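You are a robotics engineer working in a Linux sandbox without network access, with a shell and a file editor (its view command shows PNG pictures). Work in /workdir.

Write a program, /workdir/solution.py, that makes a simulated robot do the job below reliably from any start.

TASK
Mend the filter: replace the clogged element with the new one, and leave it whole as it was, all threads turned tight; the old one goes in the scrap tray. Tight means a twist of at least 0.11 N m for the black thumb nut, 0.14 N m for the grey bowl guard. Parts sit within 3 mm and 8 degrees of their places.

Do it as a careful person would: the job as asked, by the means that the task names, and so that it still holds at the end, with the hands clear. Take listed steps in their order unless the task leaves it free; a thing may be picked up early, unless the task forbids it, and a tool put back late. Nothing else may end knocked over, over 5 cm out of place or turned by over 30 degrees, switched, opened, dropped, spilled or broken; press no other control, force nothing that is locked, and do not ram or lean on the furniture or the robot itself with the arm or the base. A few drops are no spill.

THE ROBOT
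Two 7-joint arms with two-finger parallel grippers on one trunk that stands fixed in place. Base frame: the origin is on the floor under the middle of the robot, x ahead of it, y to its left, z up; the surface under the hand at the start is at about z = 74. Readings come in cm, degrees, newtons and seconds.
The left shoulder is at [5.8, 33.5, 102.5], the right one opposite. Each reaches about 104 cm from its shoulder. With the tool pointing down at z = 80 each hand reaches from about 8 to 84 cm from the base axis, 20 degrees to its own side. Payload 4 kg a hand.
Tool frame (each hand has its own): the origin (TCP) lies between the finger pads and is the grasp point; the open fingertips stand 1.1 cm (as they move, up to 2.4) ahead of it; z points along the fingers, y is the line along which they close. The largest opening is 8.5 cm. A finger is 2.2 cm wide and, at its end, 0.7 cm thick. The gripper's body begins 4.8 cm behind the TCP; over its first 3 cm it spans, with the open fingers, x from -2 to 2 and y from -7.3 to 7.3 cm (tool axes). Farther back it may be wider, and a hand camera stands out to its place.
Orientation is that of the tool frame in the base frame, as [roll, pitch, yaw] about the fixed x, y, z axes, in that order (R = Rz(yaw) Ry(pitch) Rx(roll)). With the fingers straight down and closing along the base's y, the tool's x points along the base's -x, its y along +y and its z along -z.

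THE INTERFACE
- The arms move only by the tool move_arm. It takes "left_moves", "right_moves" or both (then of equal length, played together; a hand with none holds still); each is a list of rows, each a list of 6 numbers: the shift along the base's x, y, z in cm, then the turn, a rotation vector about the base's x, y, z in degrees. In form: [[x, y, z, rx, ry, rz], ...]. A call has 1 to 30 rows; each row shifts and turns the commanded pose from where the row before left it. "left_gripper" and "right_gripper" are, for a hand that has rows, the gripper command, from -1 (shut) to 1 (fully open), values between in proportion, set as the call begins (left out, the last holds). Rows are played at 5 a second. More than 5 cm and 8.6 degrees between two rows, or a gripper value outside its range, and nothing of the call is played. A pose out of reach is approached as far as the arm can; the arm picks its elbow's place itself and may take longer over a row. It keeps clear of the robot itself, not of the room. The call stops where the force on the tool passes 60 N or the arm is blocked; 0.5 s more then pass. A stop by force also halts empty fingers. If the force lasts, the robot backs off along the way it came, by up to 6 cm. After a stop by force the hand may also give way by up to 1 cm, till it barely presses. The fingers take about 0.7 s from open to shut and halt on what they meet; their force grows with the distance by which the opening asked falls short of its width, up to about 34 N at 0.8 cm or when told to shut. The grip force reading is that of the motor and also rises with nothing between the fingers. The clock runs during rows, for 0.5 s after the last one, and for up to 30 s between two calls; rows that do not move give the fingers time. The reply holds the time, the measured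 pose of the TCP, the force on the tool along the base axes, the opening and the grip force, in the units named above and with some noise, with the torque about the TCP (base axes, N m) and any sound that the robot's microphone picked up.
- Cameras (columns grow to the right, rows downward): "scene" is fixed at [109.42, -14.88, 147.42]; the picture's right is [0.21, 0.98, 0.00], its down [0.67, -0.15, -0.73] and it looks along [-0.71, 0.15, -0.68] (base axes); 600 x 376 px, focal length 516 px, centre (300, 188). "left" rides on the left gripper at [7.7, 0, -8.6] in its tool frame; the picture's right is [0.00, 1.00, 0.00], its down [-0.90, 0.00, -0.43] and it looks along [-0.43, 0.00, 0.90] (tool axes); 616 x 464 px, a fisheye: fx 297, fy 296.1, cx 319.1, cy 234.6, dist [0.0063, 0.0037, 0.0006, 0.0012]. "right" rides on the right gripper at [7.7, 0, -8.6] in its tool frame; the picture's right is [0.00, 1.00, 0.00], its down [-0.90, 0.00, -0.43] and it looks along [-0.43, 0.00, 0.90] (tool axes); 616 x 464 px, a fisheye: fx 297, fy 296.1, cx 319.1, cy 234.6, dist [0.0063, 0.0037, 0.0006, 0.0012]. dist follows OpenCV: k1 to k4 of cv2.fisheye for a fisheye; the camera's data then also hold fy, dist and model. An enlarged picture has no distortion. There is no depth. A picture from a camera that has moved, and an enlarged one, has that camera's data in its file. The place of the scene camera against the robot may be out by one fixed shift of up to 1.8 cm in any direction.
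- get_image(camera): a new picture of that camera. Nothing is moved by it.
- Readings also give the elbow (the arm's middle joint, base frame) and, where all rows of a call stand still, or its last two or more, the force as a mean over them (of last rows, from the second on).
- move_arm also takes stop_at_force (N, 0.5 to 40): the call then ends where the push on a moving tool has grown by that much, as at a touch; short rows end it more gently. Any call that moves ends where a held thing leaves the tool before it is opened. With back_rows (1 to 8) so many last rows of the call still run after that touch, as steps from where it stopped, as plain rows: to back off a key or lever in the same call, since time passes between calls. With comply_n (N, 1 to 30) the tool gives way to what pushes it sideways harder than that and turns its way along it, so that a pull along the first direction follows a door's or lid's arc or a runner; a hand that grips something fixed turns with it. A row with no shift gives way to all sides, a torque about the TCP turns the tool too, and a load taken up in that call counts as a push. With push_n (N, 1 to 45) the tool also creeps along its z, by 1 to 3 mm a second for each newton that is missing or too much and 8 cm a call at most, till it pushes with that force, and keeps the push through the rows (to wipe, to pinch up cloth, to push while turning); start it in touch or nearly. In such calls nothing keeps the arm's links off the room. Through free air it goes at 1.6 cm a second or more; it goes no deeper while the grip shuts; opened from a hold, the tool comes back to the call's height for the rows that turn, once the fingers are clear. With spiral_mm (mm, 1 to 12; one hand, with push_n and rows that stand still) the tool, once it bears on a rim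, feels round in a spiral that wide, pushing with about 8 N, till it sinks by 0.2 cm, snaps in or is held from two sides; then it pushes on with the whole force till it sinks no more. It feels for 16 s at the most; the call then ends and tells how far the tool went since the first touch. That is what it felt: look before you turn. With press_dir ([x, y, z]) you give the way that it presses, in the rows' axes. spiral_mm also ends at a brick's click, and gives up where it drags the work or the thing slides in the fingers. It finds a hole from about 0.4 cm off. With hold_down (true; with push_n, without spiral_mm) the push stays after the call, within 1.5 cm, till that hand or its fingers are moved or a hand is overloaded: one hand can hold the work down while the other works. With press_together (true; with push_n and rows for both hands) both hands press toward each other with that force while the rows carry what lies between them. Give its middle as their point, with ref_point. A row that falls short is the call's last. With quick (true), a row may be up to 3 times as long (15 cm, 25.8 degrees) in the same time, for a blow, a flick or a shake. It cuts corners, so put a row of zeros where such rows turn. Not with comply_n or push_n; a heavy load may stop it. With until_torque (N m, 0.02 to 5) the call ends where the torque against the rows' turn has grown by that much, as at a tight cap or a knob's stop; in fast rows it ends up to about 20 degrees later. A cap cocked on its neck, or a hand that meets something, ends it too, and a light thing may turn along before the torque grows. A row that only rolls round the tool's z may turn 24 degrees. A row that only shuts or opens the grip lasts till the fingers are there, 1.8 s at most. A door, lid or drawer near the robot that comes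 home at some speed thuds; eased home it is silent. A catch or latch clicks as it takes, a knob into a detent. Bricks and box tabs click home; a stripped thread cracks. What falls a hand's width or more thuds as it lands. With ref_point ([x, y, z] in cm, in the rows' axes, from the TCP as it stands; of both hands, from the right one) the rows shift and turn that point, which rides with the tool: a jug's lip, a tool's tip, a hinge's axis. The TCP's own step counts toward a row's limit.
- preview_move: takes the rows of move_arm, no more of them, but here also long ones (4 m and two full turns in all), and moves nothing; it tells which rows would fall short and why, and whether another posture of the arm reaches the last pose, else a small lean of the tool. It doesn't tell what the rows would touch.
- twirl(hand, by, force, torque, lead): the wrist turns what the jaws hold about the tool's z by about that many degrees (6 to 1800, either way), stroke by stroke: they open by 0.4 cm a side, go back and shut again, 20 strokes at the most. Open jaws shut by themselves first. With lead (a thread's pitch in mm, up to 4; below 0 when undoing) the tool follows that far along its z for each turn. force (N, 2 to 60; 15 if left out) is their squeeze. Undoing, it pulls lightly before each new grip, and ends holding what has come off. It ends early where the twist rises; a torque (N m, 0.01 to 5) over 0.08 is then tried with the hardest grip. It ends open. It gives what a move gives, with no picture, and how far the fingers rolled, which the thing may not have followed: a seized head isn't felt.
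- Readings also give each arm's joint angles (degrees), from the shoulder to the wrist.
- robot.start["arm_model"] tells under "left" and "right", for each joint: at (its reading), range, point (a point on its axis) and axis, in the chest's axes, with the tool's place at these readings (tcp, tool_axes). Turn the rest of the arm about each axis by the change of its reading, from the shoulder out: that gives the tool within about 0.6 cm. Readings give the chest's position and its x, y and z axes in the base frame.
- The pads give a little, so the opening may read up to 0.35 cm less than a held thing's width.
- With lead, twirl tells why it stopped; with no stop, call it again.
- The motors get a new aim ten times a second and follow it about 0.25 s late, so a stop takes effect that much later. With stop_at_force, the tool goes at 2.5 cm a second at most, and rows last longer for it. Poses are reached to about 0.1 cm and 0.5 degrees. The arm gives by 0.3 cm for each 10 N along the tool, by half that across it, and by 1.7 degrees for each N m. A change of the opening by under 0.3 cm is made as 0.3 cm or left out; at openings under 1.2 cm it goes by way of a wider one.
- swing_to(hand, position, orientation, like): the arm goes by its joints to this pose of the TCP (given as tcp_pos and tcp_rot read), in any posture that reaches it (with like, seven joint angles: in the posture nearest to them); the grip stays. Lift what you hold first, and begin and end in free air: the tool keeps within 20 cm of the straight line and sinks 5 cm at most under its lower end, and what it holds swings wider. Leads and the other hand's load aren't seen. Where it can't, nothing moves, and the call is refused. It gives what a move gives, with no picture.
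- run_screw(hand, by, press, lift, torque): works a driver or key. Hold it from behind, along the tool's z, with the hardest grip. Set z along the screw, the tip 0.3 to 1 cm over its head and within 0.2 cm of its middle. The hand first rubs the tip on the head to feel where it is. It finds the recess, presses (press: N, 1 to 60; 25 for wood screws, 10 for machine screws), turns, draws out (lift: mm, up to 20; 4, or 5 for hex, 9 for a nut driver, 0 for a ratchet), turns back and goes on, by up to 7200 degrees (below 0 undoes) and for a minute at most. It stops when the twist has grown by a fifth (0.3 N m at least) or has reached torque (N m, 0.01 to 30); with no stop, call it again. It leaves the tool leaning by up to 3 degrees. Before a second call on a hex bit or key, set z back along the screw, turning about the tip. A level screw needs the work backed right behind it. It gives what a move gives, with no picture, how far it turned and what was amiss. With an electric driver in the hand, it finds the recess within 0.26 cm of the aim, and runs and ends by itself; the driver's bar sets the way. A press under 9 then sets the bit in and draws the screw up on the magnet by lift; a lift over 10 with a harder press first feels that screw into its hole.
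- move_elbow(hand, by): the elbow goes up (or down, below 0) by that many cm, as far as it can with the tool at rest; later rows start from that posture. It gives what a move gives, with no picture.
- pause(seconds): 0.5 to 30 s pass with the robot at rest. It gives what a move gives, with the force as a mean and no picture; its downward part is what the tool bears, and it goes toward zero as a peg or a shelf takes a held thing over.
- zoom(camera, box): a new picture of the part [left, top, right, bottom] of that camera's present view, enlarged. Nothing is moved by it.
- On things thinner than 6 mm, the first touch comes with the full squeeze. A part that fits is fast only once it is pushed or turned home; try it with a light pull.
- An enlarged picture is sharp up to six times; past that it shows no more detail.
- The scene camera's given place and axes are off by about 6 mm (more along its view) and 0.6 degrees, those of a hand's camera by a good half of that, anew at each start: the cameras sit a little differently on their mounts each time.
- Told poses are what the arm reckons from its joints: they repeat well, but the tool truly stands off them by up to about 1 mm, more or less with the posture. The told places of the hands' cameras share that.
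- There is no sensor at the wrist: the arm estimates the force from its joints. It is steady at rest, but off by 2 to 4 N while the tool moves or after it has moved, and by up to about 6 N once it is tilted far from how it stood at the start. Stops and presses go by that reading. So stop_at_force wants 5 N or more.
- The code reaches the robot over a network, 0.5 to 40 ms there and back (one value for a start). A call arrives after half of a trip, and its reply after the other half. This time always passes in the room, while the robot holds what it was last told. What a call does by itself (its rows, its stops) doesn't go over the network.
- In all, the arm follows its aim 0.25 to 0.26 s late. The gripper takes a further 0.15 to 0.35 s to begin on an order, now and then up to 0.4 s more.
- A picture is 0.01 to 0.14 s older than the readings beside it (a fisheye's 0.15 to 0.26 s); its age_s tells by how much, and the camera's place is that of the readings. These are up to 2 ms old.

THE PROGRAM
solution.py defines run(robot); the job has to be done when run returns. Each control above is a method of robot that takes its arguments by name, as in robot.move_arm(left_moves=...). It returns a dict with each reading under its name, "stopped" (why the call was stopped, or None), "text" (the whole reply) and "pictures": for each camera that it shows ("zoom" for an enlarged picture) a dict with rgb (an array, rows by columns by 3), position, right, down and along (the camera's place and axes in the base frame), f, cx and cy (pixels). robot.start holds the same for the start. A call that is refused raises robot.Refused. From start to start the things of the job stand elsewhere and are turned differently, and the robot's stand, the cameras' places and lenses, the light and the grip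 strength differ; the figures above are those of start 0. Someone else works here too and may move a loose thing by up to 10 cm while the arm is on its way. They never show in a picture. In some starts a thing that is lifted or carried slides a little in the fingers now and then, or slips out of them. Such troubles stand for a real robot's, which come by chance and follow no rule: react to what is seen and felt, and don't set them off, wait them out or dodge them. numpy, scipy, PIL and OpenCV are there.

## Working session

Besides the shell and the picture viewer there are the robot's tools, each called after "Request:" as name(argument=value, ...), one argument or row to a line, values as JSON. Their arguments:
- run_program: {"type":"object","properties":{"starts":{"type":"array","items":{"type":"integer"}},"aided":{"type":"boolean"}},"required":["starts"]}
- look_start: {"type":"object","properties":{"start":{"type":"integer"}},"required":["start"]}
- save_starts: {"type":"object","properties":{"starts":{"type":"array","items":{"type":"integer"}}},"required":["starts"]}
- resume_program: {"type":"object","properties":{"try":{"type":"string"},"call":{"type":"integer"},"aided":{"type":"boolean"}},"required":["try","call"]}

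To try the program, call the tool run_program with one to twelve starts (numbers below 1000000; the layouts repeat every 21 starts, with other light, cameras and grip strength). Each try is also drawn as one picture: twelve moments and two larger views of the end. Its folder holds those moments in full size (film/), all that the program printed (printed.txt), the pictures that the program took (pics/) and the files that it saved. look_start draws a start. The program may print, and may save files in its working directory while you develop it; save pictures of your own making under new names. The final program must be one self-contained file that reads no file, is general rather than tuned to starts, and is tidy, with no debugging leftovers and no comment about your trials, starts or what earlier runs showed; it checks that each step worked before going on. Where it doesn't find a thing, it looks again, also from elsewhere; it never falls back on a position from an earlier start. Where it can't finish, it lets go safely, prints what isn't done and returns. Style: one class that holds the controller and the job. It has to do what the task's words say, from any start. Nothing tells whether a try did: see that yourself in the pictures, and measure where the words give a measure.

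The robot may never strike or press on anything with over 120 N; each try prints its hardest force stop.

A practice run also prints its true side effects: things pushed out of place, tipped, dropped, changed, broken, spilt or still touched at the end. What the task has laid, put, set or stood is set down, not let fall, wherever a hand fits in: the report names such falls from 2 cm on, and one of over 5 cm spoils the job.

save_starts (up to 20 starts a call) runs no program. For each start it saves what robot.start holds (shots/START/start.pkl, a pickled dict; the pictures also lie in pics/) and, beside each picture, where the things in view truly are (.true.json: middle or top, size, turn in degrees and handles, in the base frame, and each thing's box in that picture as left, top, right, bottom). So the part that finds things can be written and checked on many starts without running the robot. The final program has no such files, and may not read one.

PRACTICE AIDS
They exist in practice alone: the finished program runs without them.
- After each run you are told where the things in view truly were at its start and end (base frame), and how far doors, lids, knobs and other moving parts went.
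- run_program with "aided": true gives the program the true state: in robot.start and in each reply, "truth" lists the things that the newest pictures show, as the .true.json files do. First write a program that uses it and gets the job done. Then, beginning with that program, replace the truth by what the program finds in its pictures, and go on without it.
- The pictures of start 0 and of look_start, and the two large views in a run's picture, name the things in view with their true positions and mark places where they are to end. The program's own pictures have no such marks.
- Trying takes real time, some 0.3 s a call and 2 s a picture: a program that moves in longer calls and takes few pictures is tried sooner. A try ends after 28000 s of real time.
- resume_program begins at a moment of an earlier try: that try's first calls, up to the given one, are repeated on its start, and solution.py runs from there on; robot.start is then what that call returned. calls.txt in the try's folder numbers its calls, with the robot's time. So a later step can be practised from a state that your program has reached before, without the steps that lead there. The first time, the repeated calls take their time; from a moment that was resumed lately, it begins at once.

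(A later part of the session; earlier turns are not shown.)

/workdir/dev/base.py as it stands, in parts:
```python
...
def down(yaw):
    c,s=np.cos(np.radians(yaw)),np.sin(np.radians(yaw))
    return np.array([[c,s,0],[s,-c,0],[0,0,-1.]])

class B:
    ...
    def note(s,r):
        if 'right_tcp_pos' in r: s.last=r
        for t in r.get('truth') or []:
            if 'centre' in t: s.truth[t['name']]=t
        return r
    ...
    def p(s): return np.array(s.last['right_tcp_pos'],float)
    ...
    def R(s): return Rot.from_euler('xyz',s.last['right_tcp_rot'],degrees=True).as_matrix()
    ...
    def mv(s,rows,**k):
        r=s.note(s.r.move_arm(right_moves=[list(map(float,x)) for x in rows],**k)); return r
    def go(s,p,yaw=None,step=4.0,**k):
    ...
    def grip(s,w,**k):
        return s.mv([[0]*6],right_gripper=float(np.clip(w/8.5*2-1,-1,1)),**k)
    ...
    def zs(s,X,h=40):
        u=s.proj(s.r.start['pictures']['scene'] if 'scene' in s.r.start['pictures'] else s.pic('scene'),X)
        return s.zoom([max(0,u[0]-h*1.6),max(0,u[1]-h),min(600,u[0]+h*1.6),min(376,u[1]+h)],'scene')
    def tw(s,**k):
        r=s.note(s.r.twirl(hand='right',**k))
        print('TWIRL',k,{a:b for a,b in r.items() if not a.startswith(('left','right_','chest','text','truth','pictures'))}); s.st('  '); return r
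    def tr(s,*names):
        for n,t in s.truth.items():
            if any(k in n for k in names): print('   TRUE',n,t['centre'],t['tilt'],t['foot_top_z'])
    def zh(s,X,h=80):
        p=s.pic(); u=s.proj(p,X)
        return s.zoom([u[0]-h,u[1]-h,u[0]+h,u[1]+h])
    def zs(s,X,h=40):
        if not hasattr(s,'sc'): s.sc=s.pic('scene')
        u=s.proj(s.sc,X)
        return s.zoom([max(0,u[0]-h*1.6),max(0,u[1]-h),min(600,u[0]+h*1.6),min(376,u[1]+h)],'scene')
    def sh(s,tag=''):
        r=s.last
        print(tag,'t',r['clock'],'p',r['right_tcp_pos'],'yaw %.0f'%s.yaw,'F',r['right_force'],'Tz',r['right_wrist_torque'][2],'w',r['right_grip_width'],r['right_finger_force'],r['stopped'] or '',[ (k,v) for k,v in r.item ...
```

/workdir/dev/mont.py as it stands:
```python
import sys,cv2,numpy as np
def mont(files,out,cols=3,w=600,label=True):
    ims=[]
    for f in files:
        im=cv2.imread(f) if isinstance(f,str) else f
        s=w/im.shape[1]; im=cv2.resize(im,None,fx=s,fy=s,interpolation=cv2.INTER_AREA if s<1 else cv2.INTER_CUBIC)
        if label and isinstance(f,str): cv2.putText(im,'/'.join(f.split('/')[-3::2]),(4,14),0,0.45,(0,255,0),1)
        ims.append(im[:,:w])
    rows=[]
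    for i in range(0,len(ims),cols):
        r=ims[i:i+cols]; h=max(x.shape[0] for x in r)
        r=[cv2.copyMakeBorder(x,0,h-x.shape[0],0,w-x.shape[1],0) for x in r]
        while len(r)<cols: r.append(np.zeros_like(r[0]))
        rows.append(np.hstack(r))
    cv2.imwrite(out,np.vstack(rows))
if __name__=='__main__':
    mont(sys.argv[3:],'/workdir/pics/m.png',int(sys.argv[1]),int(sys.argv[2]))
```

Request:
resume_program(
  try="010_start4",
  call=189,
  aided=true,
)

```text
start 4: the program ran to its end; ended at 457 s after 93 calls; force stops 0; side effects: none; picture: runs/011_start4/film.png
truly, at the start (base frame, cm): new element middle [64.2, -13.3, 75.6], turned -10.0 degrees; blue baffle middle [58.7, -0.7, 83.4], turned -45.0 degrees; clear filter cover middle [58.7, -0.7, 83.0], turned -45.0 degrees; grey bowl guard middle [58.7, -0.7, 82.7], turned -45.0 degrees; clogged element middle [58.7, -0.7, 81.4], turned -45.0 degrees; scrap tray top [46.0, 16.3, 74.4], turned -45.0 degrees; scrap tray middle [46.0, 16.3, 75.4], turned -45.0 degrees; leaflet middle [72.9, 16.1, 87.3], turned -47.0 degrees
truly, at the end (base frame, cm): new element middle [64.2, -13.3, 75.6], turned -10.0 degrees; blue baffle middle [50.9, -12.7, 74.4], turned -45.0 degrees; clear filter cover middle [39.6, -1.4, 78.4], turned -45.0 degrees; black thumb nut middle [46.0, -7.8, 74.6], turned 122.0 degrees; grey bowl guard middle [46.7, 5.7, 77.9], turned 138.0 degrees; clogged element middle [46.0, 16.3, 76.0], turned -45.0 degrees; scrap tray top [46.0, 16.3, 74.4], turned -45.0 degrees; leaflet middle [72.9, 16.1, 87.3], turned -47.0 degrees; scrap tray middle [46.0, 16.3, 75.4], turned -45.0 degrees
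was asked; the commanded pose now lies on the row's line, as far along as the tool got 
   TRUE blue baffle [50.9, -12.7, 74.5] 0 [74.0, 74.9]
   TRUE blue baffle [50.9, -12.7, 74.4] 0 [74.0, 74.9]
grip t 397.6 p [58.67, -0.69, 83.83] yaw 180 F [-1.2, -1.4, 0.5] Tz 0.03 w 2.39 30.5  
up t 400.6 p [58.74, -0.65, 89.5] yaw 180 F [-1.3, -1.3, 0.0] Tz -0.09 w 2.39 31.3  
   TRUE clogged element [58.7, -0.7, 87.1] 0 [85.5, 88.7]
down t 407.2 p [45.98, 16.36, 78.45] yaw 180 F [-0.7, -2.0, 0.9] Tz 0.05 w 2.39 31.2 stopped in row 12 (right hand): the force on the tool changed by as much as was asked; the commanded pose now lies on the row's line, as far along as the tool got 
   TRUE clogged element [46.0, 16.3, 76.0] 0 [74.4, 77.6]
touch 0 t 420.0 p [58.76, -20.52, 76.38] yaw 180 F [-1.5, -1.1, 1.0] Tz 0.0 w 0.0 22.0 stopped in row 12 (right hand): the force on the tool changed by as much as was asked; the commanded pose now lies on the row's line, as far along as the tool got 
touch 2.3 t 424.9 p [58.66, -20.5, 76.43] yaw 180 F [-0.5, 0.1, 2.0] Tz 0.03 w 2.29 0.2 stopped in row 9 (right hand): the force on the tool changed by as much as was asked; the commanded pose now lies on the row's line, as far along as the tool got 
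touch 3.1 t 429.9 p [58.66, -20.48, 76.35] yaw 180 F [-0.3, -1.5, 2.1] Tz -0.04 w 3.07 0.0 stopped in row 10 (right hand): the force on the tool changed by as much as was asked; the commanded pose now lies on the row's line, as far along as the tool got 
touch 4 t 435.2 p [58.68, -20.51, 76.26] yaw 180 F [-2.0, -1.8, 2.3] Tz 0.0 w 4.0 0.1 stopped in row 11 (right hand): the force on the tool changed by as much as was asked; the commanded pose now lies on the row's line, as far along as the tool got 
touch 4.8 t 440.9 p [58.75, -20.5, 76.14] yaw 180 F [-1.1, -1.2, 1.5] Tz 0.12 w 4.8 0.1 stopped in row 13 (right hand): the force on the tool changed by as much as was asked; the commanded pose now lies on the row's line, as far along as the tool got 
touch 6 t 447.2 p [58.74, -20.53, 75.91] yaw 180 F [-1.9, -0.6, 1.2] Tz 0.03 w 6.01 0.0 stopped in row 16 (right hand): the force on the tool changed by as much as was asked; the commanded pose now lies on the row's line, as far along as the tool got 
touch 8.5 t 455.1 p [58.7, -20.46, 75.11] yaw 180 F [-1.6, -1.5, 2.3] Tz -0.01 w 8.53 0.6 stopped in row 23 (right hand): the force on the tool changed by as much as was asked; the commanded pose now lies on the row's line, as far along as the tool got
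```

```bash
cd /workdir; head -10 runs/011_start4/printed.txt | cut -c1-120; python3 dev/mont.py 5 380 $(ls runs/010_start4/pics/*zoom.png | tail -2) $(ls runs/011_start4/pics/*zoom.png)
```

```text
down t 372.1 p [46.01, -7.78, 76.57] yaw 180 F [-1.3, -0.4, 1.7] Tz 0.12 w 2.29 31.1 stopped in row 7 (right hand): the 
   TRUE black thumb nut [46.0, -7.8, 74.6] 0 [74.0, 75.2]
   TRUE black thumb nut [46.0, -7.8, 74.6] 0 [74.0, 75.2]
grip t 381.1 p [58.71, -0.71, 85.56] yaw 180 F [-0.3, -0.2, 1.1] Tz 0.09 w 3.01 30.5  
up t 382.7 p [58.75, -0.63, 87.98] yaw 180 F [0.3, 0.4, 0.0] Tz -0.12 w 3.01 31.3  
   TRUE blue baffle [58.7, -0.6, 85.9] 0 [85.4, 86.3]
down t 387.2 p [50.9, -12.69, 76.93] yaw 180 F [-0.3, -1.4, 0.3] Tz 0.13 w 3.01 30.6 stopped in row 5 (right hand): the 
   TRUE blue baffle [50.9, -12.7, 74.5] 0 [74.0, 74.9]
   TRUE blue baffle [50.9, -12.7, 74.4] 0 [74.0, 74.9]
grip t 397.6 p [58.67, -0.69, 83.83] yaw 180 F [-1.2, -1.4, 0.5] Tz 0.03 w 2.39 30.5  
```

View /workdir/pics/m.png

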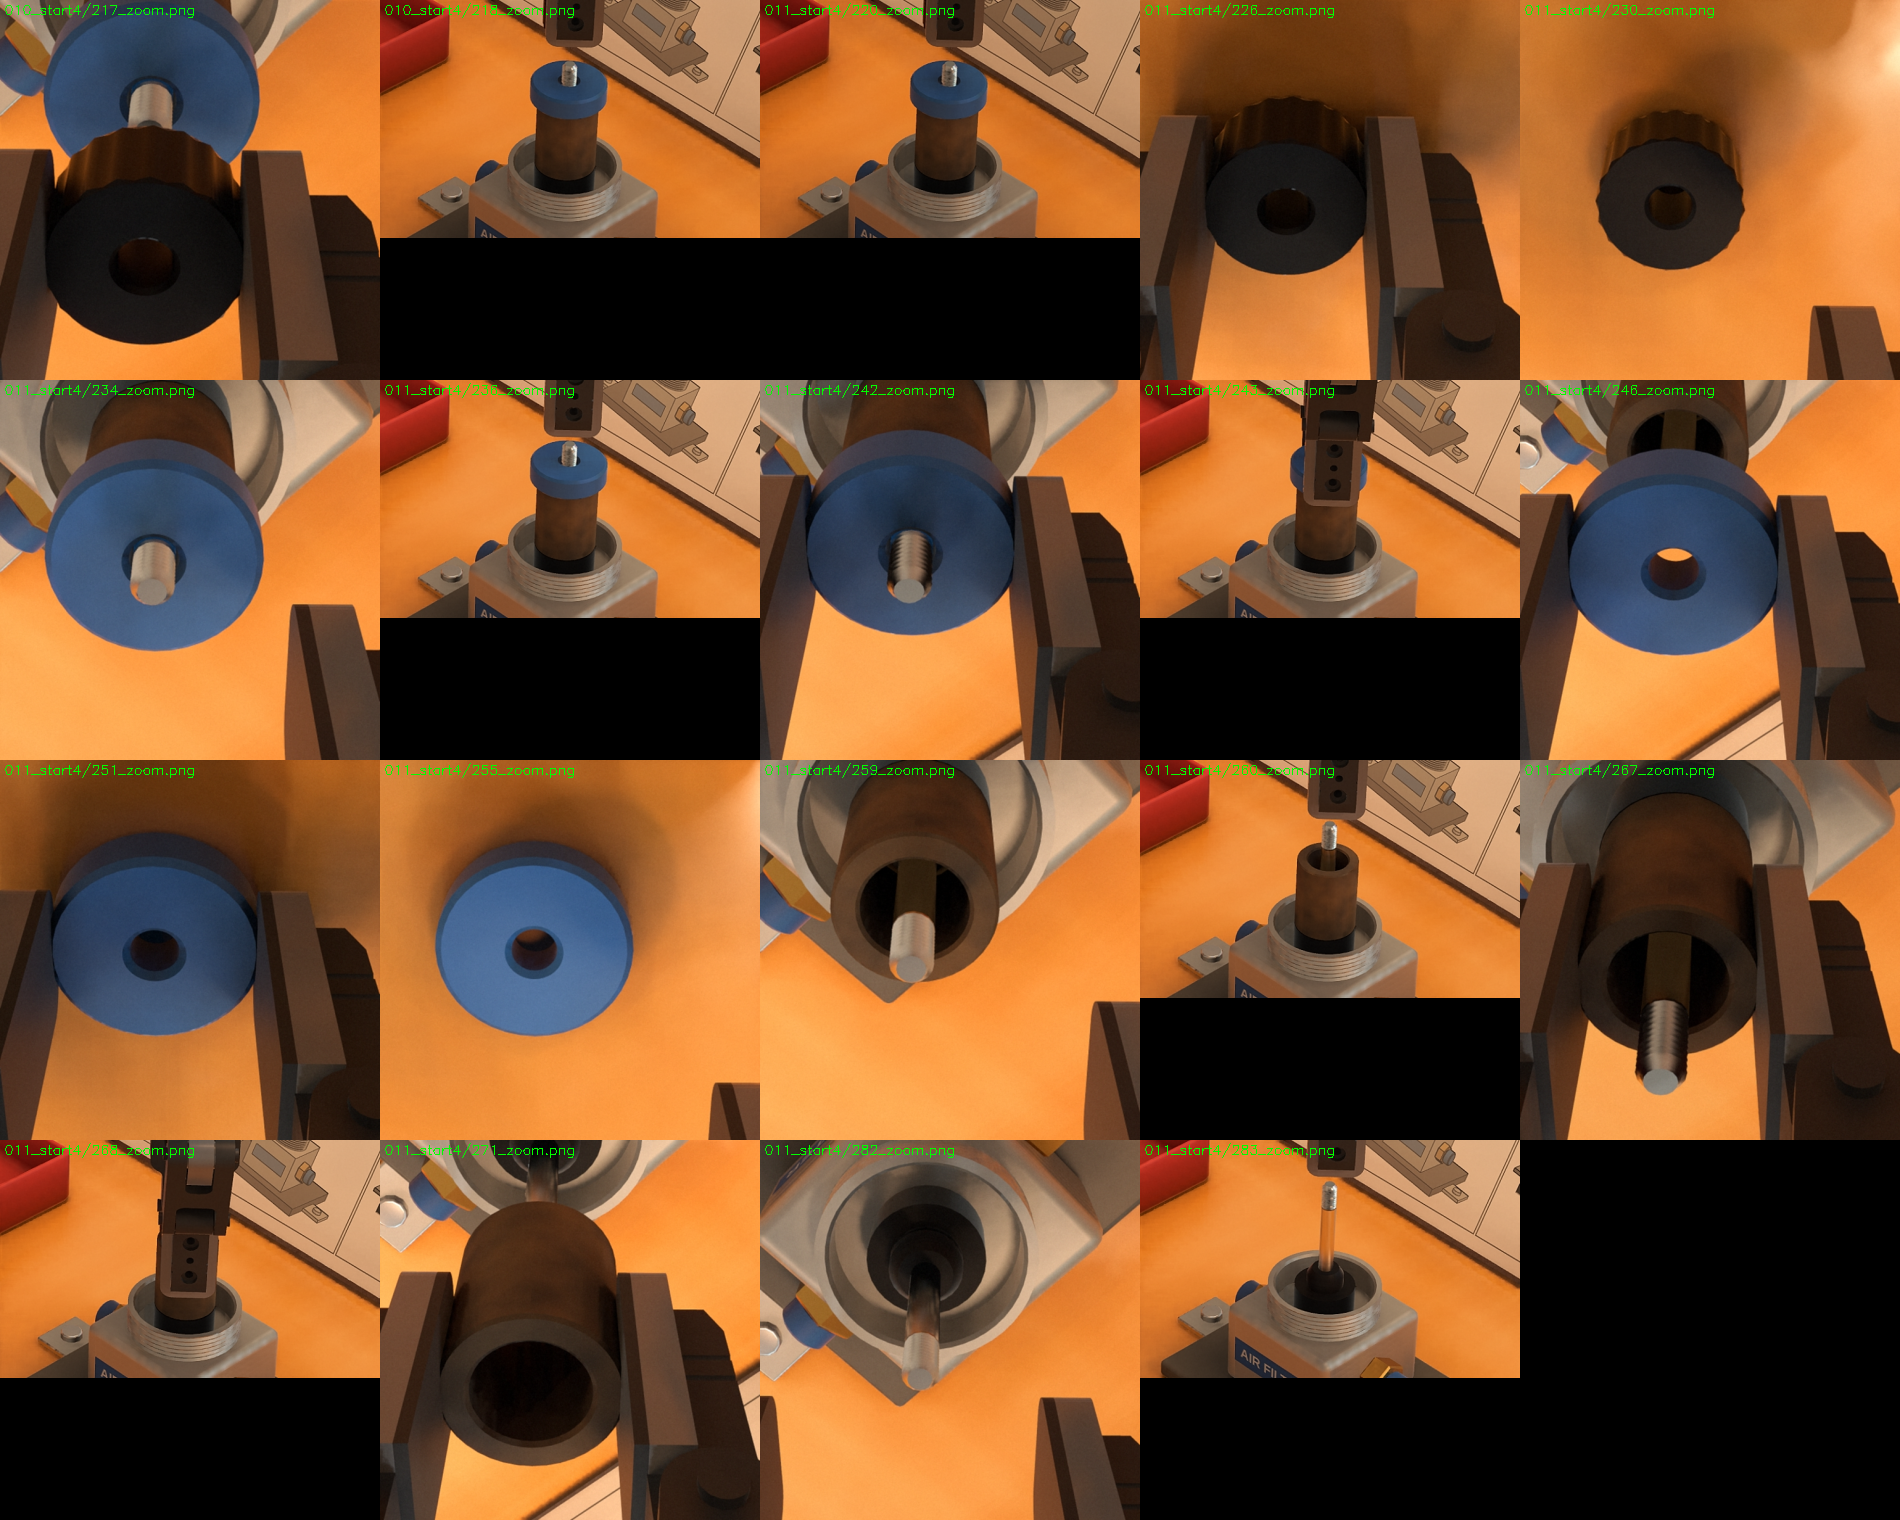

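```bash
cd /workdir; tail -1 runs/011_start4/calls.txt
cat > dev/e6.py <<'E'
def run(robot):
    b=B(robot)
    b.note(robot.pause(seconds=0.5))
    F=np.array([58.7,-0.7]); u=np.array([.707,-.707]); v=np.array([.707,.707])
    N=F-4*u-14*v; Bf=F+3*u-14*v; E=np.array([64.2,-13.3])
    def get(P,z,w):
        b.grip(w); b.go([*P,90],step=3); b.go([*P,82]); b.zh([*P,76],50); b.go([*P,z],step=2); b.go([*P,z]); b.grip(0); b.sh('grip'); b.go([*P,90.5],step=2); b.go([*F,90.5],step=2)
    def ins(z0,z1,name):
        b.go([*F,z0],step=1); b.go([*F,z0]); b.go([*F,z1],step=0.3,stop_at_force=6); b.sh('in'); b.zs([*F,82],30); b.tr(name)
    get(E,78.0,4.2); ins(89,83.3,'new'); b.grip(3.8); b.go([*F,89]); b.zh([*F,83],50); b.tr('new')
    get(Bf,76.5,4.5); ins(87.8,85.0,'baff'); b.grip(4.4); b.go([*F,89]); b.zh([*F,84],50); b.tr('baff')
    get(N,76.58,3.8); ins(87.8,86.0,'nut'); print(b.truth['black thumb nut'])
E
cat dev/base.py dev/e6.py > solution.py
```

```text
282 457.3 s move_arm
```

Request:
resume_program(
  try="011_start4",
  call=282,
  aided=true,
)

```text
start 4: the program ran to its end; ended at 513 s after 52 calls; force stops 0; side effects: filter nut is still touched; picture: runs/012_start4/film.png
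truly, at the start (base frame, cm): new element middle [64.2, -13.3, 75.6], turned -10.0 degrees; blue baffle middle [58.7, -0.7, 83.4], turned -45.0 degrees; clear filter cover middle [58.7, -0.7, 83.0], turned -45.0 degrees; grey bowl guard middle [58.7, -0.7, 82.7], turned -45.0 degrees; clogged element middle [58.7, -0.7, 81.4], turned -45.0 degrees; scrap tray top [46.0, 16.3, 74.4], turned -45.0 degrees; scrap tray middle [46.0, 16.3, 75.4], turned -45.0 degrees; leaflet middle [72.9, 16.1, 87.3], turned -47.0 degrees
truly, at the end (base frame, cm): new element middle [58.7, -0.7, 81.4], turned -10.0 degrees; blue baffle middle [58.7, -0.8, 83.4], turned -45.0 degrees; clear filter cover middle [39.6, -1.4, 78.4], turned -45.0 degrees; black thumb nut middle [58.7, -0.7, 85.1], turned 123.0 degrees; grey bowl guard middle [46.7, 5.7, 77.9], turned 138.0 degrees; clogged element middle [46.0, 16.2, 76.0], turned -45.0 degrees; scrap tray top [46.0, 16.3, 74.4], turned -45.0 degrees; leaflet middle [72.9, 16.1, 87.3], turned -47.0 degrees; scrap tray middle [46.0, 16.3, 75.4], turned -45.0 degrees
grip t 467.7 p [64.25, -13.26, 78.02] yaw 180 F [-0.9, -1.6, 0.6] Tz 0.06 w 2.45 31.1  
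in t 477.9 p [58.71, -0.73, 83.81] yaw 180 F [-0.7, -1.2, 0.2] Tz -0.03 w 2.45 30.7 stopped in row 20 (right hand): the force on the tool changed by as much as was asked; the commanded pose now lies on the row's line, as far along as the tool got 
   TRUE new element [58.7, -0.7, 81.4] 0 [79.8, 83.0]
   TRUE new element [58.6, -0.7, 81.4] 0 [79.8, 83.0]
grip t 487.6 p [50.94, -12.77, 76.49] yaw 180 F [-1.8, -0.7, -0.1] Tz -0.07 w 3.01 30.5  
in t 496.8 p [58.73, -0.73, 85.5] yaw 180 F [-0.7, -1.2, 0.5] Tz -0.05 w 3.01 30.5 stopped in row 10 (right hand): the force on the tool changed by as much as was asked; the commanded pose now lies on the row's line, as far along as the tool got 
   TRUE blue baffle [58.7, -0.8, 83.5] 0 [83.0, 83.9]
   TRUE blue baffle [58.7, -0.8, 83.4] 0 [83.0, 83.9]
grip t 505.6 p [46.0, -7.78, 76.55] yaw 180 F [-1.3, -0.7, -0.2] Tz -0.08 w 2.29 31.3  
in t 512.9 p [58.7, -0.7, 87.05] yaw 180 F [-1.0, -1.7, 1.2] Tz 0.0 w 2.29 30.5 stopped in row 4 (right hand): the force on the tool changed by as much as was asked; the commanded pose now lies on the row's line, as far along as the tool got 
   TRUE black thumb nut [58.7, -0.7, 85.1] 0 [84.5, 85.7]
{'name': 'black thumb nut', 'centre': [58.7, -0.7, 85.1], 'size': [2.3, 2.3, 1.2], 'yaw': 123.0, 'tilt': 0, 'foot_top_z': [84.5, 85.7]}
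```

```bash
cd /workdir; tail -1 runs/012_start4/calls.txt
cat > dev/e7.py <<'E'
def run(robot):
    b=B(robot)
    b.note(robot.pause(seconds=0.5))
    F=np.array([58.7,-0.7])
    z=87.0
    for s in range(7):
        if s:
            b.grip(3.4); b.mv([[0,0,0,0,0,20]]*15); b.go([*F,z],180); b.grip(0)
        else: b.mv([[0,0,-0.1,0,0,0]])
        b.sh('grip')
        r=b.mv([[0,0,-0.1*20/360,0,0,-20]]*15,until_torque=0.08); b.sh(' turn')
        b.zs([*F,83],30); print(b.truth['black thumb nut'])
        z-=0.083
E
cat dev/base.py dev/e7.py > solution.py
```

```text
334 512.9 s zoom
```

Request:
resume_program(
  try="012_start4",
  call=334,
  aided=true,
)

```text
start 4: the program ran to its end; ended at 573 s after 47 calls; force stops 0; side effects: filter nut is still touched; picture: runs/013_start4/film.png
truly, at the start (base frame, cm): new element middle [64.2, -13.3, 75.6], turned -10.0 degrees; blue baffle middle [58.7, -0.7, 83.4], turned -45.0 degrees; clear filter cover middle [58.7, -0.7, 83.0], turned -45.0 degrees; grey bowl guard middle [58.7, -0.7, 82.7], turned -45.0 degrees; clogged element middle [58.7, -0.7, 81.4], turned -45.0 degrees; scrap tray top [46.0, 16.3, 74.4], turned -45.0 degrees; scrap tray middle [46.0, 16.3, 75.4], turned -45.0 degrees; leaflet middle [72.9, 16.1, 87.3], turned -47.0 degrees
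truly, at the end (base frame, cm): new element middle [58.7, -0.7, 81.4], turned -10.0 degrees; blue baffle middle [58.7, -0.8, 83.4], turned -45.0 degrees; clear filter cover middle [39.6, -1.4, 78.4], turned -45.0 degrees; black thumb nut middle [58.7, -0.7, 84.9], turned 92.0 degrees; grey bowl guard middle [46.7, 5.7, 77.9], turned 138.0 degrees; clogged element middle [46.0, 16.2, 76.0], turned -45.0 degrees; scrap tray top [46.0, 16.3, 74.4], turned -45.0 degrees; leaflet middle [72.9, 16.1, 87.3], turned -47.0 degrees; scrap tray middle [46.0, 16.3, 75.4], turned -45.0 degrees
amount asked; the commanded pose is now the measured one 
{'name': 'black thumb nut', 'centre': [58.7, -0.7, 85.1], 'size': [2.3, 2.3, 1.2], 'yaw': 90.0, 'tilt': 0, 'foot_top_z': [84.5, 85.7]}
grip t 522.8 p [58.68, -0.71, 87.05] yaw -117 F [-3.1, -0.7, 0.8] Tz 0.06 w 2.29 31.3  
 turn t 527.6 p [58.69, -0.7, 86.93] yaw -57 F [-1.5, -1.5, 2.6] Tz -0.03 w 2.29 30.9  
{'name': 'black thumb nut', 'centre': [58.7, -0.7, 85.0], 'size': [2.3, 2.3, 1.2], 'yaw': 149.0, 'tilt': 0, 'foot_top_z': [84.4, 85.6]}
grip t 536.1 p [58.68, -0.72, 86.87] yaw -117 F [-4.5, 1.1, 1.5] Tz 0.0 w 2.29 30.5  
 turn t 538.6 p [58.68, -0.7, 86.86] yaw 180 F [-2.3, -0.1, 0.0] Tz 0.03 w 2.29 30.7 stopped in row 5 (right hand): the torque grew by the amount asked; the commanded pose is now the measured one 
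{'name': 'black thumb nut', 'centre': [58.7, -0.7, 85.0], 'size': [2.3, 2.3, 1.2], 'yaw': 85.0, 'tilt': 0, 'foot_top_z': [84.4, 85.6]}
grip t 546.1 p [58.57, -0.95, 86.78] yaw -116 F [-3.5, -0.3, -0.4] Tz 0.01 w 2.29 30.9  
 turn t 547.1 p [58.53, -0.92, 86.78] yaw -127 F [-0.8, -1.4, 1.2] Tz 0.04 w 2.29 30.6 stopped in row 2 (right hand): the torque grew by the amount asked; the commanded pose is now the measured one 
{'name': 'black thumb nut', 'centre': [58.7, -0.7, 85.0], 'size': [2.3, 2.3, 1.2], 'yaw': 74.0, 'tilt': 0, 'foot_top_z': [84.4, 85.6]}
grip t 551.9 p [58.58, -0.93, 86.76] yaw -117 F [2.0, -1.1, 0.4] Tz 0.06 w 2.23 31.0  
 turn t 557.3 p [58.8, -0.92, 86.7] yaw -57 F [2.7, 1.2, 0.8] Tz 0.09 w 2.23 30.5  
{'name': 'black thumb nut', 'centre': [58.7, -0.7, 84.9], 'size': [2.3, 2.3, 1.2], 'yaw': 137.0, 'tilt': 0, 'foot_top_z': [84.3, 85.5]}
grip t 566.0 p [58.51, -1.03, 86.54] yaw -117 F [0.1, -0.6, -0.2] Tz -0.07 w 2.23 31.2  
 turn t 566.9 p [58.47, -1.01, 86.54] yaw -124 F [-1.2, -0.1, 0.5] Tz -0.03 w 2.23 30.9 stopped in row 2 (right hand): the torque grew by the amount asked; the commanded pose is now the measured one 
{'name': 'black thumb nut', 'centre': [58.7, -0.7, 84.9], 'size': [2.3, 2.3, 1.2], 'yaw': 130.0, 'tilt': 0, 'foot_top_z': [84.3, 85.5]}
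grip t 571.7 p [58.52, -1.04, 86.52] yaw -117 F [-0.6, -0.1, 0.6] Tz 0.01 w 2.29 31.0  
 turn t 573.1 p [58.35, -0.86, 86.51] yaw 205 F [-1.6, -0.3, 0.0] Tz -0.15 w 2.29 30.9 stopped in row 3 (right hand): the torque grew by the amount asked; the commanded pose is now the measured one 
{'name': 'black thumb nut', 'centre': [58.7, -0.7, 84.9], 'size': [2.3, 2.3, 1.2], 'yaw': 92.0, 'tilt': 0, 'foot_top_z': [84.3, 85.5]}
```

```bash
cd /workdir; cat >> dev/base.py <<'E'
    @property
    def j7(s): return s.last['right_joint angles'][6]
    def roll(s,deg,dz=0,step=22,**k):
        n=int(max(1,np.ceil(abs(deg)/step)))
        return s.mv([[0,0,dz/n,0,0,deg/n]]*n,**k)
    def fix(s,p):
        d=np.array(p)-s.p; R=s.R
        f=Rot.from_matrix(down(s.yaw)@R.T).as_rotvec(degrees=True)
        return s.mv([[*d,f[0],f[1],0],[0]*6])
E
cat > dev/e7.py <<'E'
def run(robot):
    b=B(robot)
    b.note(robot.pause(seconds=0.5))
    F=np.array([58.7,-0.7])
    z=87.0
    for s in range(7):
        if s:
            b.grip(3.4); b.roll(290); b.fix([*F,z]); b.grip(0)
        else: b.mv([[0,0,-0.1,0,0,0]])
        b.sh('grip %s'%b.j7)
        r=b.roll(-290,-0.08); b.sh(' turn %s'%b.j7)
        z-=0.08
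    b.zs([*F,83],30); print(b.truth['black thumb nut'])
    b.grip(3.4); b.roll(290); b.fix([*F,z+0.03]); b.grip(0)
    for i in range(29):
        b.roll(-10); b.sh(' fine'); 
        if i%2: b.zs([*F,83],30); print(b.truth['black thumb nut']['yaw'],b.truth['black thumb nut']['centre'],b.truth['blue baffle']['yaw'])
E
cat dev/base.py dev/e7.py > solution.py
```

```text
(no output)
```

Request:
resume_program(
  try="012_start4",
  call=334,
  aided=true,
)

```text
start 4: the program ran to its end; ended at 628 s after 82 calls; force stops 0; side effects: filter nut is still touched; picture: runs/014_start4/film.png
truly, at the start (base frame, cm): new element middle [64.2, -13.3, 75.6], turned -10.0 degrees; blue baffle middle [58.7, -0.7, 83.4], turned -45.0 degrees; clear filter cover middle [58.7, -0.7, 83.0], turned -45.0 degrees; grey bowl guard middle [58.7, -0.7, 82.7], turned -45.0 degrees; clogged element middle [58.7, -0.7, 81.4], turned -45.0 degrees; scrap tray top [46.0, 16.3, 74.4], turned -45.0 degrees; scrap tray middle [46.0, 16.3, 75.4], turned -45.0 degrees; leaflet middle [72.9, 16.1, 87.3], turned -47.0 degrees
truly, at the end (base frame, cm): new element middle [58.7, -0.7, 81.4], turned -10.0 degrees; blue baffle middle [58.7, -0.8, 83.4], turned -45.0 degrees; clear filter cover middle [39.6, -1.4, 78.4], turned -45.0 degrees; black thumb nut middle [58.7, -0.7, 84.5], turned 101.0 degrees; grey bowl guard middle [46.7, 5.7, 77.9], turned 138.0 degrees; clogged element middle [46.0, 16.2, 76.0], turned -45.0 degrees; scrap tray top [46.0, 16.3, 74.4], turned -45.0 degrees; leaflet middle [72.9, 16.1, 87.3], turned -47.0 degrees; scrap tray middle [46.0, 16.3, 75.4], turned -45.0 degrees
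, 1.4] Tz -0.1 w 2.23 30.9  
 fine t 609.9 p [58.71, -0.67, 86.47] yaw 120 F [-1.2, -1.3, 0.9] Tz 0.08 w 2.23 30.8  
-166.0 [58.7, -0.7, 84.5] -45.0
 fine t 610.6 p [58.71, -0.67, 86.47] yaw 110 F [-2.2, -0.9, 0.2] Tz -0.03 w 2.23 30.8  
 fine t 611.3 p [58.71, -0.67, 86.47] yaw 100 F [-1.0, -0.4, 1.1] Tz -0.06 w 2.23 31.1  
174.0 [58.7, -0.7, 84.5] -45.0
 fine t 612.0 p [58.71, -0.67, 86.46] yaw 90 F [-0.5, -1.2, 0.1] Tz -0.02 w 2.23 30.7  
 fine t 612.9 p [58.72, -0.68, 86.46] yaw 80 F [-1.4, -1.1, -0.1] Tz -0.04 w 2.23 30.9  
154.0 [58.7, -0.7, 84.5] -45.0
 fine t 613.6 p [58.72, -0.68, 86.46] yaw 70 F [-1.0, -1.0, 0.7] Tz -0.02 w 2.23 30.8  
 fine t 614.3 p [58.72, -0.68, 86.45] yaw 60 F [-0.3, -1.0, -0.8] Tz 0.01 w 2.2 30.2  
135.0 [58.7, -0.7, 84.5] -45.0
 fine t 615.0 p [58.72, -0.69, 86.45] yaw 50 F [0.4, -0.9, -0.5] Tz 0.12 w 2.2 31.0  
 fine t 616.5 p [58.72, -0.69, 86.45] yaw 40 F [0.6, -0.2, 0.3] Tz 0.09 w 2.2 31.0  
115.0 [58.7, -0.7, 84.5] -45.0
 fine t 617.3 p [58.71, -0.69, 86.46] yaw 31 F [-0.9, -0.2, 0.6] Tz 0.2 w 2.23 30.9  
 fine t 618.0 p [58.71, -0.69, 86.46] yaw 21 F [-0.3, -2.2, 0.0] Tz 0.15 w 2.29 31.1  
102.0 [58.7, -0.7, 84.5] -45.0
 fine t 618.7 p [58.72, -0.69, 86.48] yaw 10 F [-0.7, -1.5, 0.8] Tz 0.16 w 2.29 31.0  
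 fine t 619.5 p [58.71, -0.7, 86.51] yaw 0 F [0.1, -0.1, 0.1] Tz 0.05 w 2.23 30.6  
102.0 [58.7, -0.7, 84.5] -45.0
 fine t 620.2 p [58.71, -0.7, 86.52] yaw -9 F [-1.5, -0.8, -0.6] Tz 0.13 w 2.29 30.6  
 fine t 620.9 p [58.71, -0.69, 86.54] yaw -19 F [-0.5, -0.9, 0.0] Tz 0.22 w 2.29 30.9  
102.0 [58.7, -0.7, 84.5] -45.0
 fine t 622.4 p [58.7, -0.72, 86.56] yaw -30 F [-2.9, -3.9, 1.6] Tz -0.02 w 2.23 31.1  
 fine t 623.1 p [58.69, -0.7, 86.54] yaw -39 F [-0.8, -2.7, 1.7] Tz 0.33 w 2.29 30.5  
101.0 [58.7, -0.7, 84.5] -45.0
 fine t 623.9 p [58.65, -0.68, 86.55] yaw -50 F [-1.2, -2.2, -0.2] Tz 0.1 w 2.29 30.8  
 fine t 624.6 p [58.66, -0.68, 86.54] yaw -60 F [-0.9, -0.6, -0.1] Tz -0.04 w 2.23 30.4  
101.0 [58.7, -0.7, 84.5] -45.0
 fine t 625.3 p [58.66, -0.65, 86.54] yaw -69 F [-0.7, -0.8, 0.3] Tz 0.2 w 2.23 31.0  
 fine t 626.0 p [58.68, -0.68, 86.53] yaw -79 F [0.7, -0.5, 1.9] Tz 0.17 w 2.29 30.8  
101.0 [58.7, -0.7, 84.5] -45.0
 fine t 626.8 p [58.68, -0.64, 86.53] yaw -90 F [-2.0, -0.1, 1.2] Tz -0.04 w 2.23 31.0  
 fine t 627.6 p [58.69, -0.65, 86.53] yaw -99 F [0.2, 0.5, -0.1] Tz 0.4 w 2.23 30.6  
101.0 [58.7, -0.7, 84.5] -45.0
 fine t 628.3 p [58.7, -0.66, 86.52] yaw -110 F [-0.2, -1.8, 0.0] Tz 0.11 w 2.29 30.9
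```

```bash
cd /workdir; d=$(ls -d runs/* | tail -1); cut -c1-130 $d/printed.txt | head -30; grep -n . $d/calls.txt | tail -52 | head -12
```

```text
grip 115.0 t 514.6 p [58.71, -0.69, 87.06] yaw 180 F [-1.1, -1.8, 3.1] Tz -0.01 w 2.29 30.9  
 turn -113.2 t 519.3 p [58.68, -0.65, 86.96] yaw -110 F [-0.6, -1.7, 2.3] Tz -0.01 w 2.29 30.9  
grip 120.0 t 527.3 p [58.64, -0.67, 86.88] yaw 180 F [-0.5, -1.2, 0.6] Tz -0.04 w 2.23 31.2  
 turn -111.5 t 532.2 p [58.66, -0.75, 86.81] yaw -110 F [-2.1, -4.5, 2.3] Tz -0.04 w 2.2 31.3  
grip 119.5 t 540.1 p [58.65, -0.7, 86.82] yaw 180 F [-0.5, -2.3, 0.4] Tz 0.03 w 2.29 30.5  
 turn -114.4 t 545.0 p [58.66, -0.73, 86.73] yaw -110 F [-0.4, -2.9, 4.1] Tz 0.02 w 2.29 30.8  
grip 119.1 t 553.3 p [58.6, -0.7, 86.75] yaw 180 F [-1.4, 1.0, -0.4] Tz 0.05 w 2.29 30.9  
 turn -114.0 t 558.2 p [58.66, -0.77, 86.67] yaw -110 F [0.1, -0.6, -0.6] Tz 0.13 w 2.29 30.8  
grip 119.5 t 566.4 p [58.63, -0.69, 86.73] yaw 180 F [-1.5, -1.0, -0.4] Tz -0.03 w 2.23 30.3  
 turn -114.4 t 571.3 p [58.68, -0.76, 86.63] yaw -110 F [-0.6, -3.1, 2.8] Tz -0.03 w 2.2 30.8  
grip 122.7 t 579.4 p [58.67, -0.71, 86.59] yaw 180 F [0.5, -1.8, 0.1] Tz -0.03 w 2.29 30.8  
 turn -116.3 t 584.3 p [58.67, -0.72, 86.51] yaw -110 F [-2.8, -2.5, 3.8] Tz 0.04 w 2.29 30.2  
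grip 124.1 t 592.6 p [58.74, -0.68, 86.52] yaw 180 F [-0.8, 0.0, 0.3] Tz -0.12 w 2.29 30.9  
 turn -113.0 t 597.5 p [58.7, -0.65, 86.46] yaw -110 F [-1.0, -1.7, 2.3] Tz -0.06 w 2.29 31.1  
{'name': 'black thumb nut', 'centre': [58.7, -0.7, 84.5], 'size': [2.3, 2.3, 1.2], 'yaw': -106.0, 'tilt': 0, 'foot_top_z': [83.9, 
 fine t 606.2 p [58.7, -0.68, 86.49] yaw 170 F [-1.1, -2.6, 0.6] Tz -0.01 w 2.23 31.3  
 fine t 606.9 p [58.7, -0.68, 86.48] yaw 160 F [0.3, -1.6, 0.3] Tz -0.01 w 2.23 30.5  
-125.0 [58.7, -0.7, 84.5] -45.0
 fine t 607.7 p [58.7, -0.67, 86.48] yaw 150 F [0.5, -0.2, -0.2] Tz -0.07 w 2.23 30.6  
 fine t 608.4 p [58.7, -0.67, 86.48] yaw 140 F [-1.5, -1.9, 0.1] Tz 0.02 w 2.23 30.9  
-146.0 [58.7, -0.7, 84.5] -45.0
 fine t 609.1 p [58.71, -0.67, 86.47] yaw 130 F [-0.8, -0.6, 1.4] Tz -0.1 w 2.23 30.9  
 fine t 609.9 p [58.71, -0.67, 86.47] yaw 120 F [-1.2, -1.3, 0.9] Tz 0.08 w 2.23 30.8  
-166.0 [58.7, -0.7, 84.5] -45.0
 fine t 610.6 p [58.71, -0.67, 86.47] yaw 110 F [-2.2, -0.9, 0.2] Tz -0.03 w 2.23 30.8  
 fine t 611.3 p [58.71, -0.67, 86.47] yaw 100 F [-1.0, -0.4, 1.1] Tz -0.06 w 2.23 31.1  
174.0 [58.7, -0.7, 84.5] -45.0
 fine t 612.0 p [58.71, -0.67, 86.46] yaw 90 F [-0.5, -1.2, 0.1] Tz -0.02 w 2.23 30.7  
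 fine t 612.9 p [58.72, -0.68, 86.46] yaw 80 F [-1.4, -1.1, -0.1] Tz -0.04 w 2.23 30.9  
154.0 [58.7, -0.7, 84.5] -45.0
365:365 591.5 s move_arm
366:366 592.6 s move_arm
367:367 597.5 s move_arm
368:368 597.5 s get_image
369:369 597.5 s zoom
370:370 598.6 s move_arm
371:371 603.5 s move_arm
372:372 604.4 s move_arm
373:373 605.5 s move_arm
374:374 606.2 s move_arm
375:375 606.9 s move_arm
376:376 607.0 s zoom
```

```bash
cd /workdir; cat > dev/e8.py <<'E'
def run(robot):
    b=B(robot)
    b.note(robot.pause(seconds=0.5))
    F=np.array([58.7,-0.7])
    b.sh()
    for tq in (0.12,0.16,0.25,0.5):
        r=b.tw(by=360,force=30,torque=tq,lead=1); print(r['text'][r['text'].find('chest axes'):])
        b.zs([*F,83],30); print(b.truth['black thumb nut']['yaw'],b.truth['black thumb nut']['centre'])
        b.go([*F,86.48])
E
cat dev/base.py dev/e8.py > solution.py
```

```text
(no output)
```

Request:
resume_program(
  try="014_start4",
  call=373,
  aided=true,
)

```text
start 4: the program ran to its end; ended at 676 s after 14 calls; force stops 0; side effects: none; picture: runs/015_start4/film.png
truly, at the start (base frame, cm): new element middle [64.2, -13.3, 75.6], turned -10.0 degrees; blue baffle middle [58.7, -0.7, 83.4], turned -45.0 degrees; clear filter cover middle [58.7, -0.7, 83.0], turned -45.0 degrees; grey bowl guard middle [58.7, -0.7, 82.7], turned -45.0 degrees; clogged element middle [58.7, -0.7, 81.4], turned -45.0 degrees; scrap tray top [46.0, 16.3, 74.4], turned -45.0 degrees; scrap tray middle [46.0, 16.3, 75.4], turned -45.0 degrees; leaflet middle [72.9, 16.1, 87.3], turned -47.0 degrees
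truly, at the end (base frame, cm): new element middle [58.7, -0.7, 81.4], turned -10.0 degrees; blue baffle middle [58.7, -0.8, 83.4], turned -45.0 degrees; clear filter cover middle [39.6, -1.4, 78.4], turned -45.0 degrees; black thumb nut middle [58.7, -0.7, 84.5], turned 100.0 degrees; grey bowl guard middle [46.7, 5.7, 77.9], turned 138.0 degrees; clogged element middle [46.0, 16.2, 76.0], turned -45.0 degrees; scrap tray top [46.0, 16.3, 74.4], turned -45.0 degrees; leaflet middle [72.9, 16.1, 87.3], turned -47.0 degrees; scrap tray middle [46.0, 16.3, 75.4], turned -45.0 degrees
 t 606.5 p [58.69, -0.68, 86.49] yaw 180 F [-0.9, -3.9, 1.2] Tz 0.11 w 2.23 30.9  
TWIRL {'by': 360, 'force': 30, 'torque': 0.12, 'lead': 1} {'stopped': 'the twist at the wrist rose to the torque asked for', 'clock': 622.7, 'fingers rolled': 122.0, 'strokes': 3}
   t 622.7 p [58.71, -0.75, 86.52] rot [-179.8, 0.2, 103.8] F [-0.8, -0.1, 0.6] T [0.12, -0.14, 0.04] w 3.44 0.1 j [12.4, 59.8, -49.7, 59.4, 42.6, 77.3, 49.1] the twist at the wrist rose to the torque asked for
chest axes: [[1.0, 0.0, 0.0], [0.0, 1.0, 0.0], [0.0, 0.0, 1.0]]
fingers rolled: 122.0
strokes: 3
stopped: the twist at the wrist rose to the torque asked for
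119.0 [58.7, -0.7, 84.5]
TWIRL {'by': 360, 'force': 30, 'torque': 0.16, 'lead': 1} {'stopped': 'the twist at the wrist rose to the torque asked for', 'clock': 635.8, 'fingers rolled': 2.0, 'strokes': 2}
   t 635.8 p [58.71, -0.7, 86.47] rot [-179.8, -0.3, 102.3] F [-1.9, -0.8, 0.0] T [0.2, -0.29, -0.01] w 3.44 0.0 j [12.4, 59.5, -49.0, 59.5, 41.5, 76.7, 48.1] the twist at the wrist rose to the torque asked for
chest axes: [[1.0, 0.0, 0.0], [0.0, 1.0, 0.0], [0.0, 0.0, 1.0]]
fingers rolled: 2.0
strokes: 2
stopped: the twist at the wrist rose to the torque asked for
117.0 [58.7, -0.7, 84.5]
TWIRL {'by': 360, 'force': 30, 'torque': 0.25, 'lead': 1} {'stopped': 'the twist at the wrist rose to the torque asked for', 'clock': 648.9, 'fingers rolled': 1.0, 'strokes': 2}
   t 648.9 p [58.7, -0.75, 86.51] rot [180.0, -0.3, 90.3] F [-1.6, -2.0, -0.5] T [0.39, -0.23, -0.03] w 3.44 0.1 j [13.1, 58.3, -46.0, 60.0, 39.1, 75.3, 37.2] the twist at the wrist rose to the torque asked for
chest axes: [[1.0, 0.0, 0.0], [0.0, 1.0, 0.0], [0.0, 0.0, 1.0]]
fingers rolled: 1.0
strokes: 2
stopped: the twist at the wrist rose to the torque asked for
106.0 [58.7, -0.7, 84.5]
TWIRL {'by': 360, 'force': 30, 'torque': 0.5, 'lead': 1} {'stopped': None, 'clock': 675.5, 'fingers rolled': 360.0, 'strokes': 3}
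   t 675.5 p [58.57, -0.66, 86.42] rot [-180.0, 0.1, -90.0] F [-0.1, -1.4, 0.0] T [0.21, 0.01, 0.03] w 3.44 0.1 j [36.4, 50.7, 11.0, 61.6, -9.3, 68.4, -115.9] None
chest axes: [[1.0, 0.0, 0.0], [0.0, 1.0, 0.0], [0.0, 0.0, 1.0]]
fingers rolled: 360.0
strokes: 3
100.0 [58.7, -0.7, 84.5]
```

```bash
cd /workdir; tail -1 runs/015_start4/calls.txt; cat > dev/e9.py <<'E'
def run(robot):
    b=B(robot)
    b.note(robot.pause(seconds=0.5))
    F=np.array([58.7,-0.7]); u=np.array([.707,-.707]); v=np.array([.707,.707])
    G=np.array([46.74,5.75]); C=np.array([39.57,-1.41])
    b.go([*F,92]); b.go([*C,92],180); b.grip(6); b.go([*C,80.6],step=2); b.go([*C,80.6]); b.grip(0); b.sh('grip')
    b.go([*C,93],step=2); b.go([*F,93],step=2); b.go([*F,93]); b.go([*F,87],step=0.6,stop_at_force=6); b.sh('in'); b.zs([*F,82],30)
    b.go([*F,84.5],step=0.3,stop_at_force=6); b.sh('in'); b.zs([*F,82],30); b.tr('cover')
    b.grip(6); b.go([*F,92]); b.zh([*F,86]); b.tr('cover')
    b.grip(7); b.go([*G,92]); b.go([*G,80.9],step=2); b.go([*G,80.9]); b.grip(0); b.sh('grip')
    b.go([*G,95.5],step=2); b.go([*F,95.5],step=2); b.go([*F,95.5]); b.go([*F,88],step=0.6,stop_at_force=6); b.sh('in')
    b.go([*F,85],step=0.3,stop_at_force=6); b.sh('in'); b.zs([*F,82],40); print(b.truth['grey bowl guard'])
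    z=b.p[2]-0.05
    b.mv([[0,0,-0.1,0,0,0]])
    for s in range(4):
        if s:
            b.grip(6); b.roll(290); b.fix([*F,z]); b.grip(0)
        b.sh('grip')
        for k in range(5 if s<2 else 10):
            a=58 if s<2 else 29
            b.roll(-a,-0.15*a/360)
            if s>=2: b.zs([*F,83],40)
            b.sh(' turn %s'%b.truth['grey bowl guard']['yaw'])
        b.zs([*F,83],40); print(b.truth['grey bowl guard']['yaw'],b.truth['grey bowl guard']['centre'])
        z-=0.12
    print(b.last['text'][-200:])
E
cat dev/base.py dev/e9.py > solution.py
```

```text
387 676.2 s move_arm
```

Request:
resume_program(
  try="015_start4",
  call=387,
  aided=true,
)

```text
start 4: the program ran to its end; ended at 785 s after 98 calls; force stops 0; side effects: filter guard is still touched; picture: runs/016_start4/film.png
truly, at the start (base frame, cm): new element middle [64.2, -13.3, 75.6], turned -10.0 degrees; blue baffle middle [58.7, -0.7, 83.4], turned -45.0 degrees; clear filter cover middle [58.7, -0.7, 83.0], turned -45.0 degrees; grey bowl guard middle [58.7, -0.7, 82.7], turned -45.0 degrees; clogged element middle [58.7, -0.7, 81.4], turned -45.0 degrees; scrap tray top [46.0, 16.3, 74.4], turned -45.0 degrees; scrap tray middle [46.0, 16.3, 75.4], turned -45.0 degrees; leaflet middle [72.9, 16.1, 87.3], turned -47.0 degrees
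truly, at the end (base frame, cm): new element middle [58.7, -0.7, 81.4], turned -10.0 degrees; blue baffle middle [58.7, -0.8, 83.4], turned -45.0 degrees; clear filter cover middle [58.7, -0.7, 83.0], turned -40.0 degrees; black thumb nut middle [58.7, -0.7, 84.5], turned 100.0 degrees; grey bowl guard middle [58.7, -0.7, 82.7], turned 136.0 degrees; clogged element middle [46.0, 16.2, 76.0], turned -45.0 degrees; scrap tray top [46.0, 16.3, 74.4], turned -45.0 degrees; leaflet middle [72.9, 16.1, 87.3], turned -47.0 degrees; scrap tray middle [46.0, 16.3, 75.4], turned -45.0 degrees
0.7  
 turn -23.0 t 745.0 p [58.65, -0.65, 85.81] yaw -52 F [-4.7, -1.8, -0.2] Tz 0.06 w 4.77 30.1  
 turn -81.0 t 747.3 p [58.73, -0.62, 85.79] yaw -110 F [-2.0, 3.1, 0.5] Tz 0.04 w 4.77 30.9  
-81.0 [58.7, -0.7, 82.8]
grip t 756.6 p [58.59, -0.71, 85.8] yaw 180 F [-2.2, -1.6, 1.0] Tz 0.02 w 4.77 30.7  
 turn -110.0 t 757.5 p [58.62, -0.67, 85.79] yaw 151 F [-3.0, -0.6, 0.4] Tz -0.07 w 4.77 30.7  
 turn -139.0 t 758.5 p [58.65, -0.63, 85.77] yaw 122 F [-1.5, 2.3, 0.5] Tz 0.03 w 4.77 30.7  
 turn -168.0 t 759.5 p [58.69, -0.61, 85.76] yaw 93 F [0.1, 3.3, -0.2] Tz -0.03 w 4.77 30.6  
 turn 163.0 t 760.4 p [58.72, -0.62, 85.73] yaw 64 F [1.2, 3.0, 0.9] Tz -0.11 w 4.77 30.9  
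 turn 137.0 t 761.3 p [58.71, -0.68, 85.72] yaw 36 F [-1.4, -0.3, 1.0] Tz 0.22 w 4.77 30.8  
 turn 136.0 t 762.4 p [58.68, -0.69, 85.74] yaw 7 F [-2.1, -1.0, 1.6] Tz 0.47 w 4.77 29.5  
 turn 136.0 t 763.4 p [58.65, -0.67, 85.68] yaw -22 F [-1.1, -0.1, 1.1] Tz 0.37 w 4.77 30.7  
 turn 136.0 t 764.4 p [58.69, -0.68, 85.65] yaw -52 F [-0.6, 1.0, 0.7] Tz 0.18 w 4.71 30.7  
 turn 136.0 t 765.5 p [58.68, -0.6, 85.68] yaw -80 F [-1.1, -0.6, 0.5] Tz 0.53 w 4.77 30.1  
 turn 136.0 t 766.5 p [58.7, -0.66, 85.64] yaw -109 F [-1.9, -0.5, 3.3] Tz 0.34 w 4.77 30.9  
136.0 [58.7, -0.7, 82.7]
grip t 775.1 p [58.68, -0.7, 85.77] yaw 180 F [-0.8, -0.2, 0.5] Tz -0.01 w 4.77 30.7  
 turn 136.0 t 776.0 p [58.56, -0.61, 85.68] yaw 151 F [-0.5, 1.0, 0.6] Tz 0.11 w 4.77 29.9  
 turn 136.0 t 777.0 p [58.66, -0.63, 85.66] yaw 123 F [0.7, 1.1, 0.2] Tz 0.54 w 4.71 28.7  
 turn 136.0 t 777.9 p [58.71, -0.78, 85.66] yaw 94 F [-0.8, -1.4, 0.6] Tz 0.26 w 4.77 31.1  
 turn 136.0 t 778.9 p [58.65, -0.8, 85.7] yaw 64 F [-0.8, -3.0, -0.4] Tz 0.21 w 4.77 30.1  
 turn 136.0 t 779.8 p [58.6, -0.77, 85.7] yaw 36 F [-1.4, -3.3, 0.3] Tz 0.14 w 4.77 30.1  
 turn 136.0 t 780.8 p [58.55, -0.7, 85.66] yaw 7 F [-0.3, -2.8, -0.4] Tz 0.59 w 4.77 29.7  
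 turn 136.0 t 781.9 p [58.6, -0.67, 85.68] yaw -23 F [0.7, -0.4, 3.0] Tz 0.35 w 4.77 31.1  
 turn 136.0 t 782.9 p [58.7, -0.69, 85.6] yaw -52 F [0.0, 1.8, 1.7] Tz 0.19 w 4.71 29.7  
 turn 136.0 t 783.9 p [58.69, -0.66, 85.59] yaw -80 F [0.7, 0.8, 0.6] Tz 0.51 w 4.77 30.8  
 turn 136.0 t 785.0 p [58.69, -0.72, 85.55] yaw -109 F [2.8, -0.1, 1.6] Tz 0.44 w 4.77 30.2  
136.0 [58.7, -0.7, 82.7]
t_elbow: [27.1, 1.0, 115.61]
right joints allow a turn about the tool's z of: [70.0, -340.0]
chest position: [0.03, 0.01, 102.47]
chest axes: [[1.0, 0.0, -0.0001], [0.0, 1.0, 0.0], [0.0001, 0.0, 1.0]]
```

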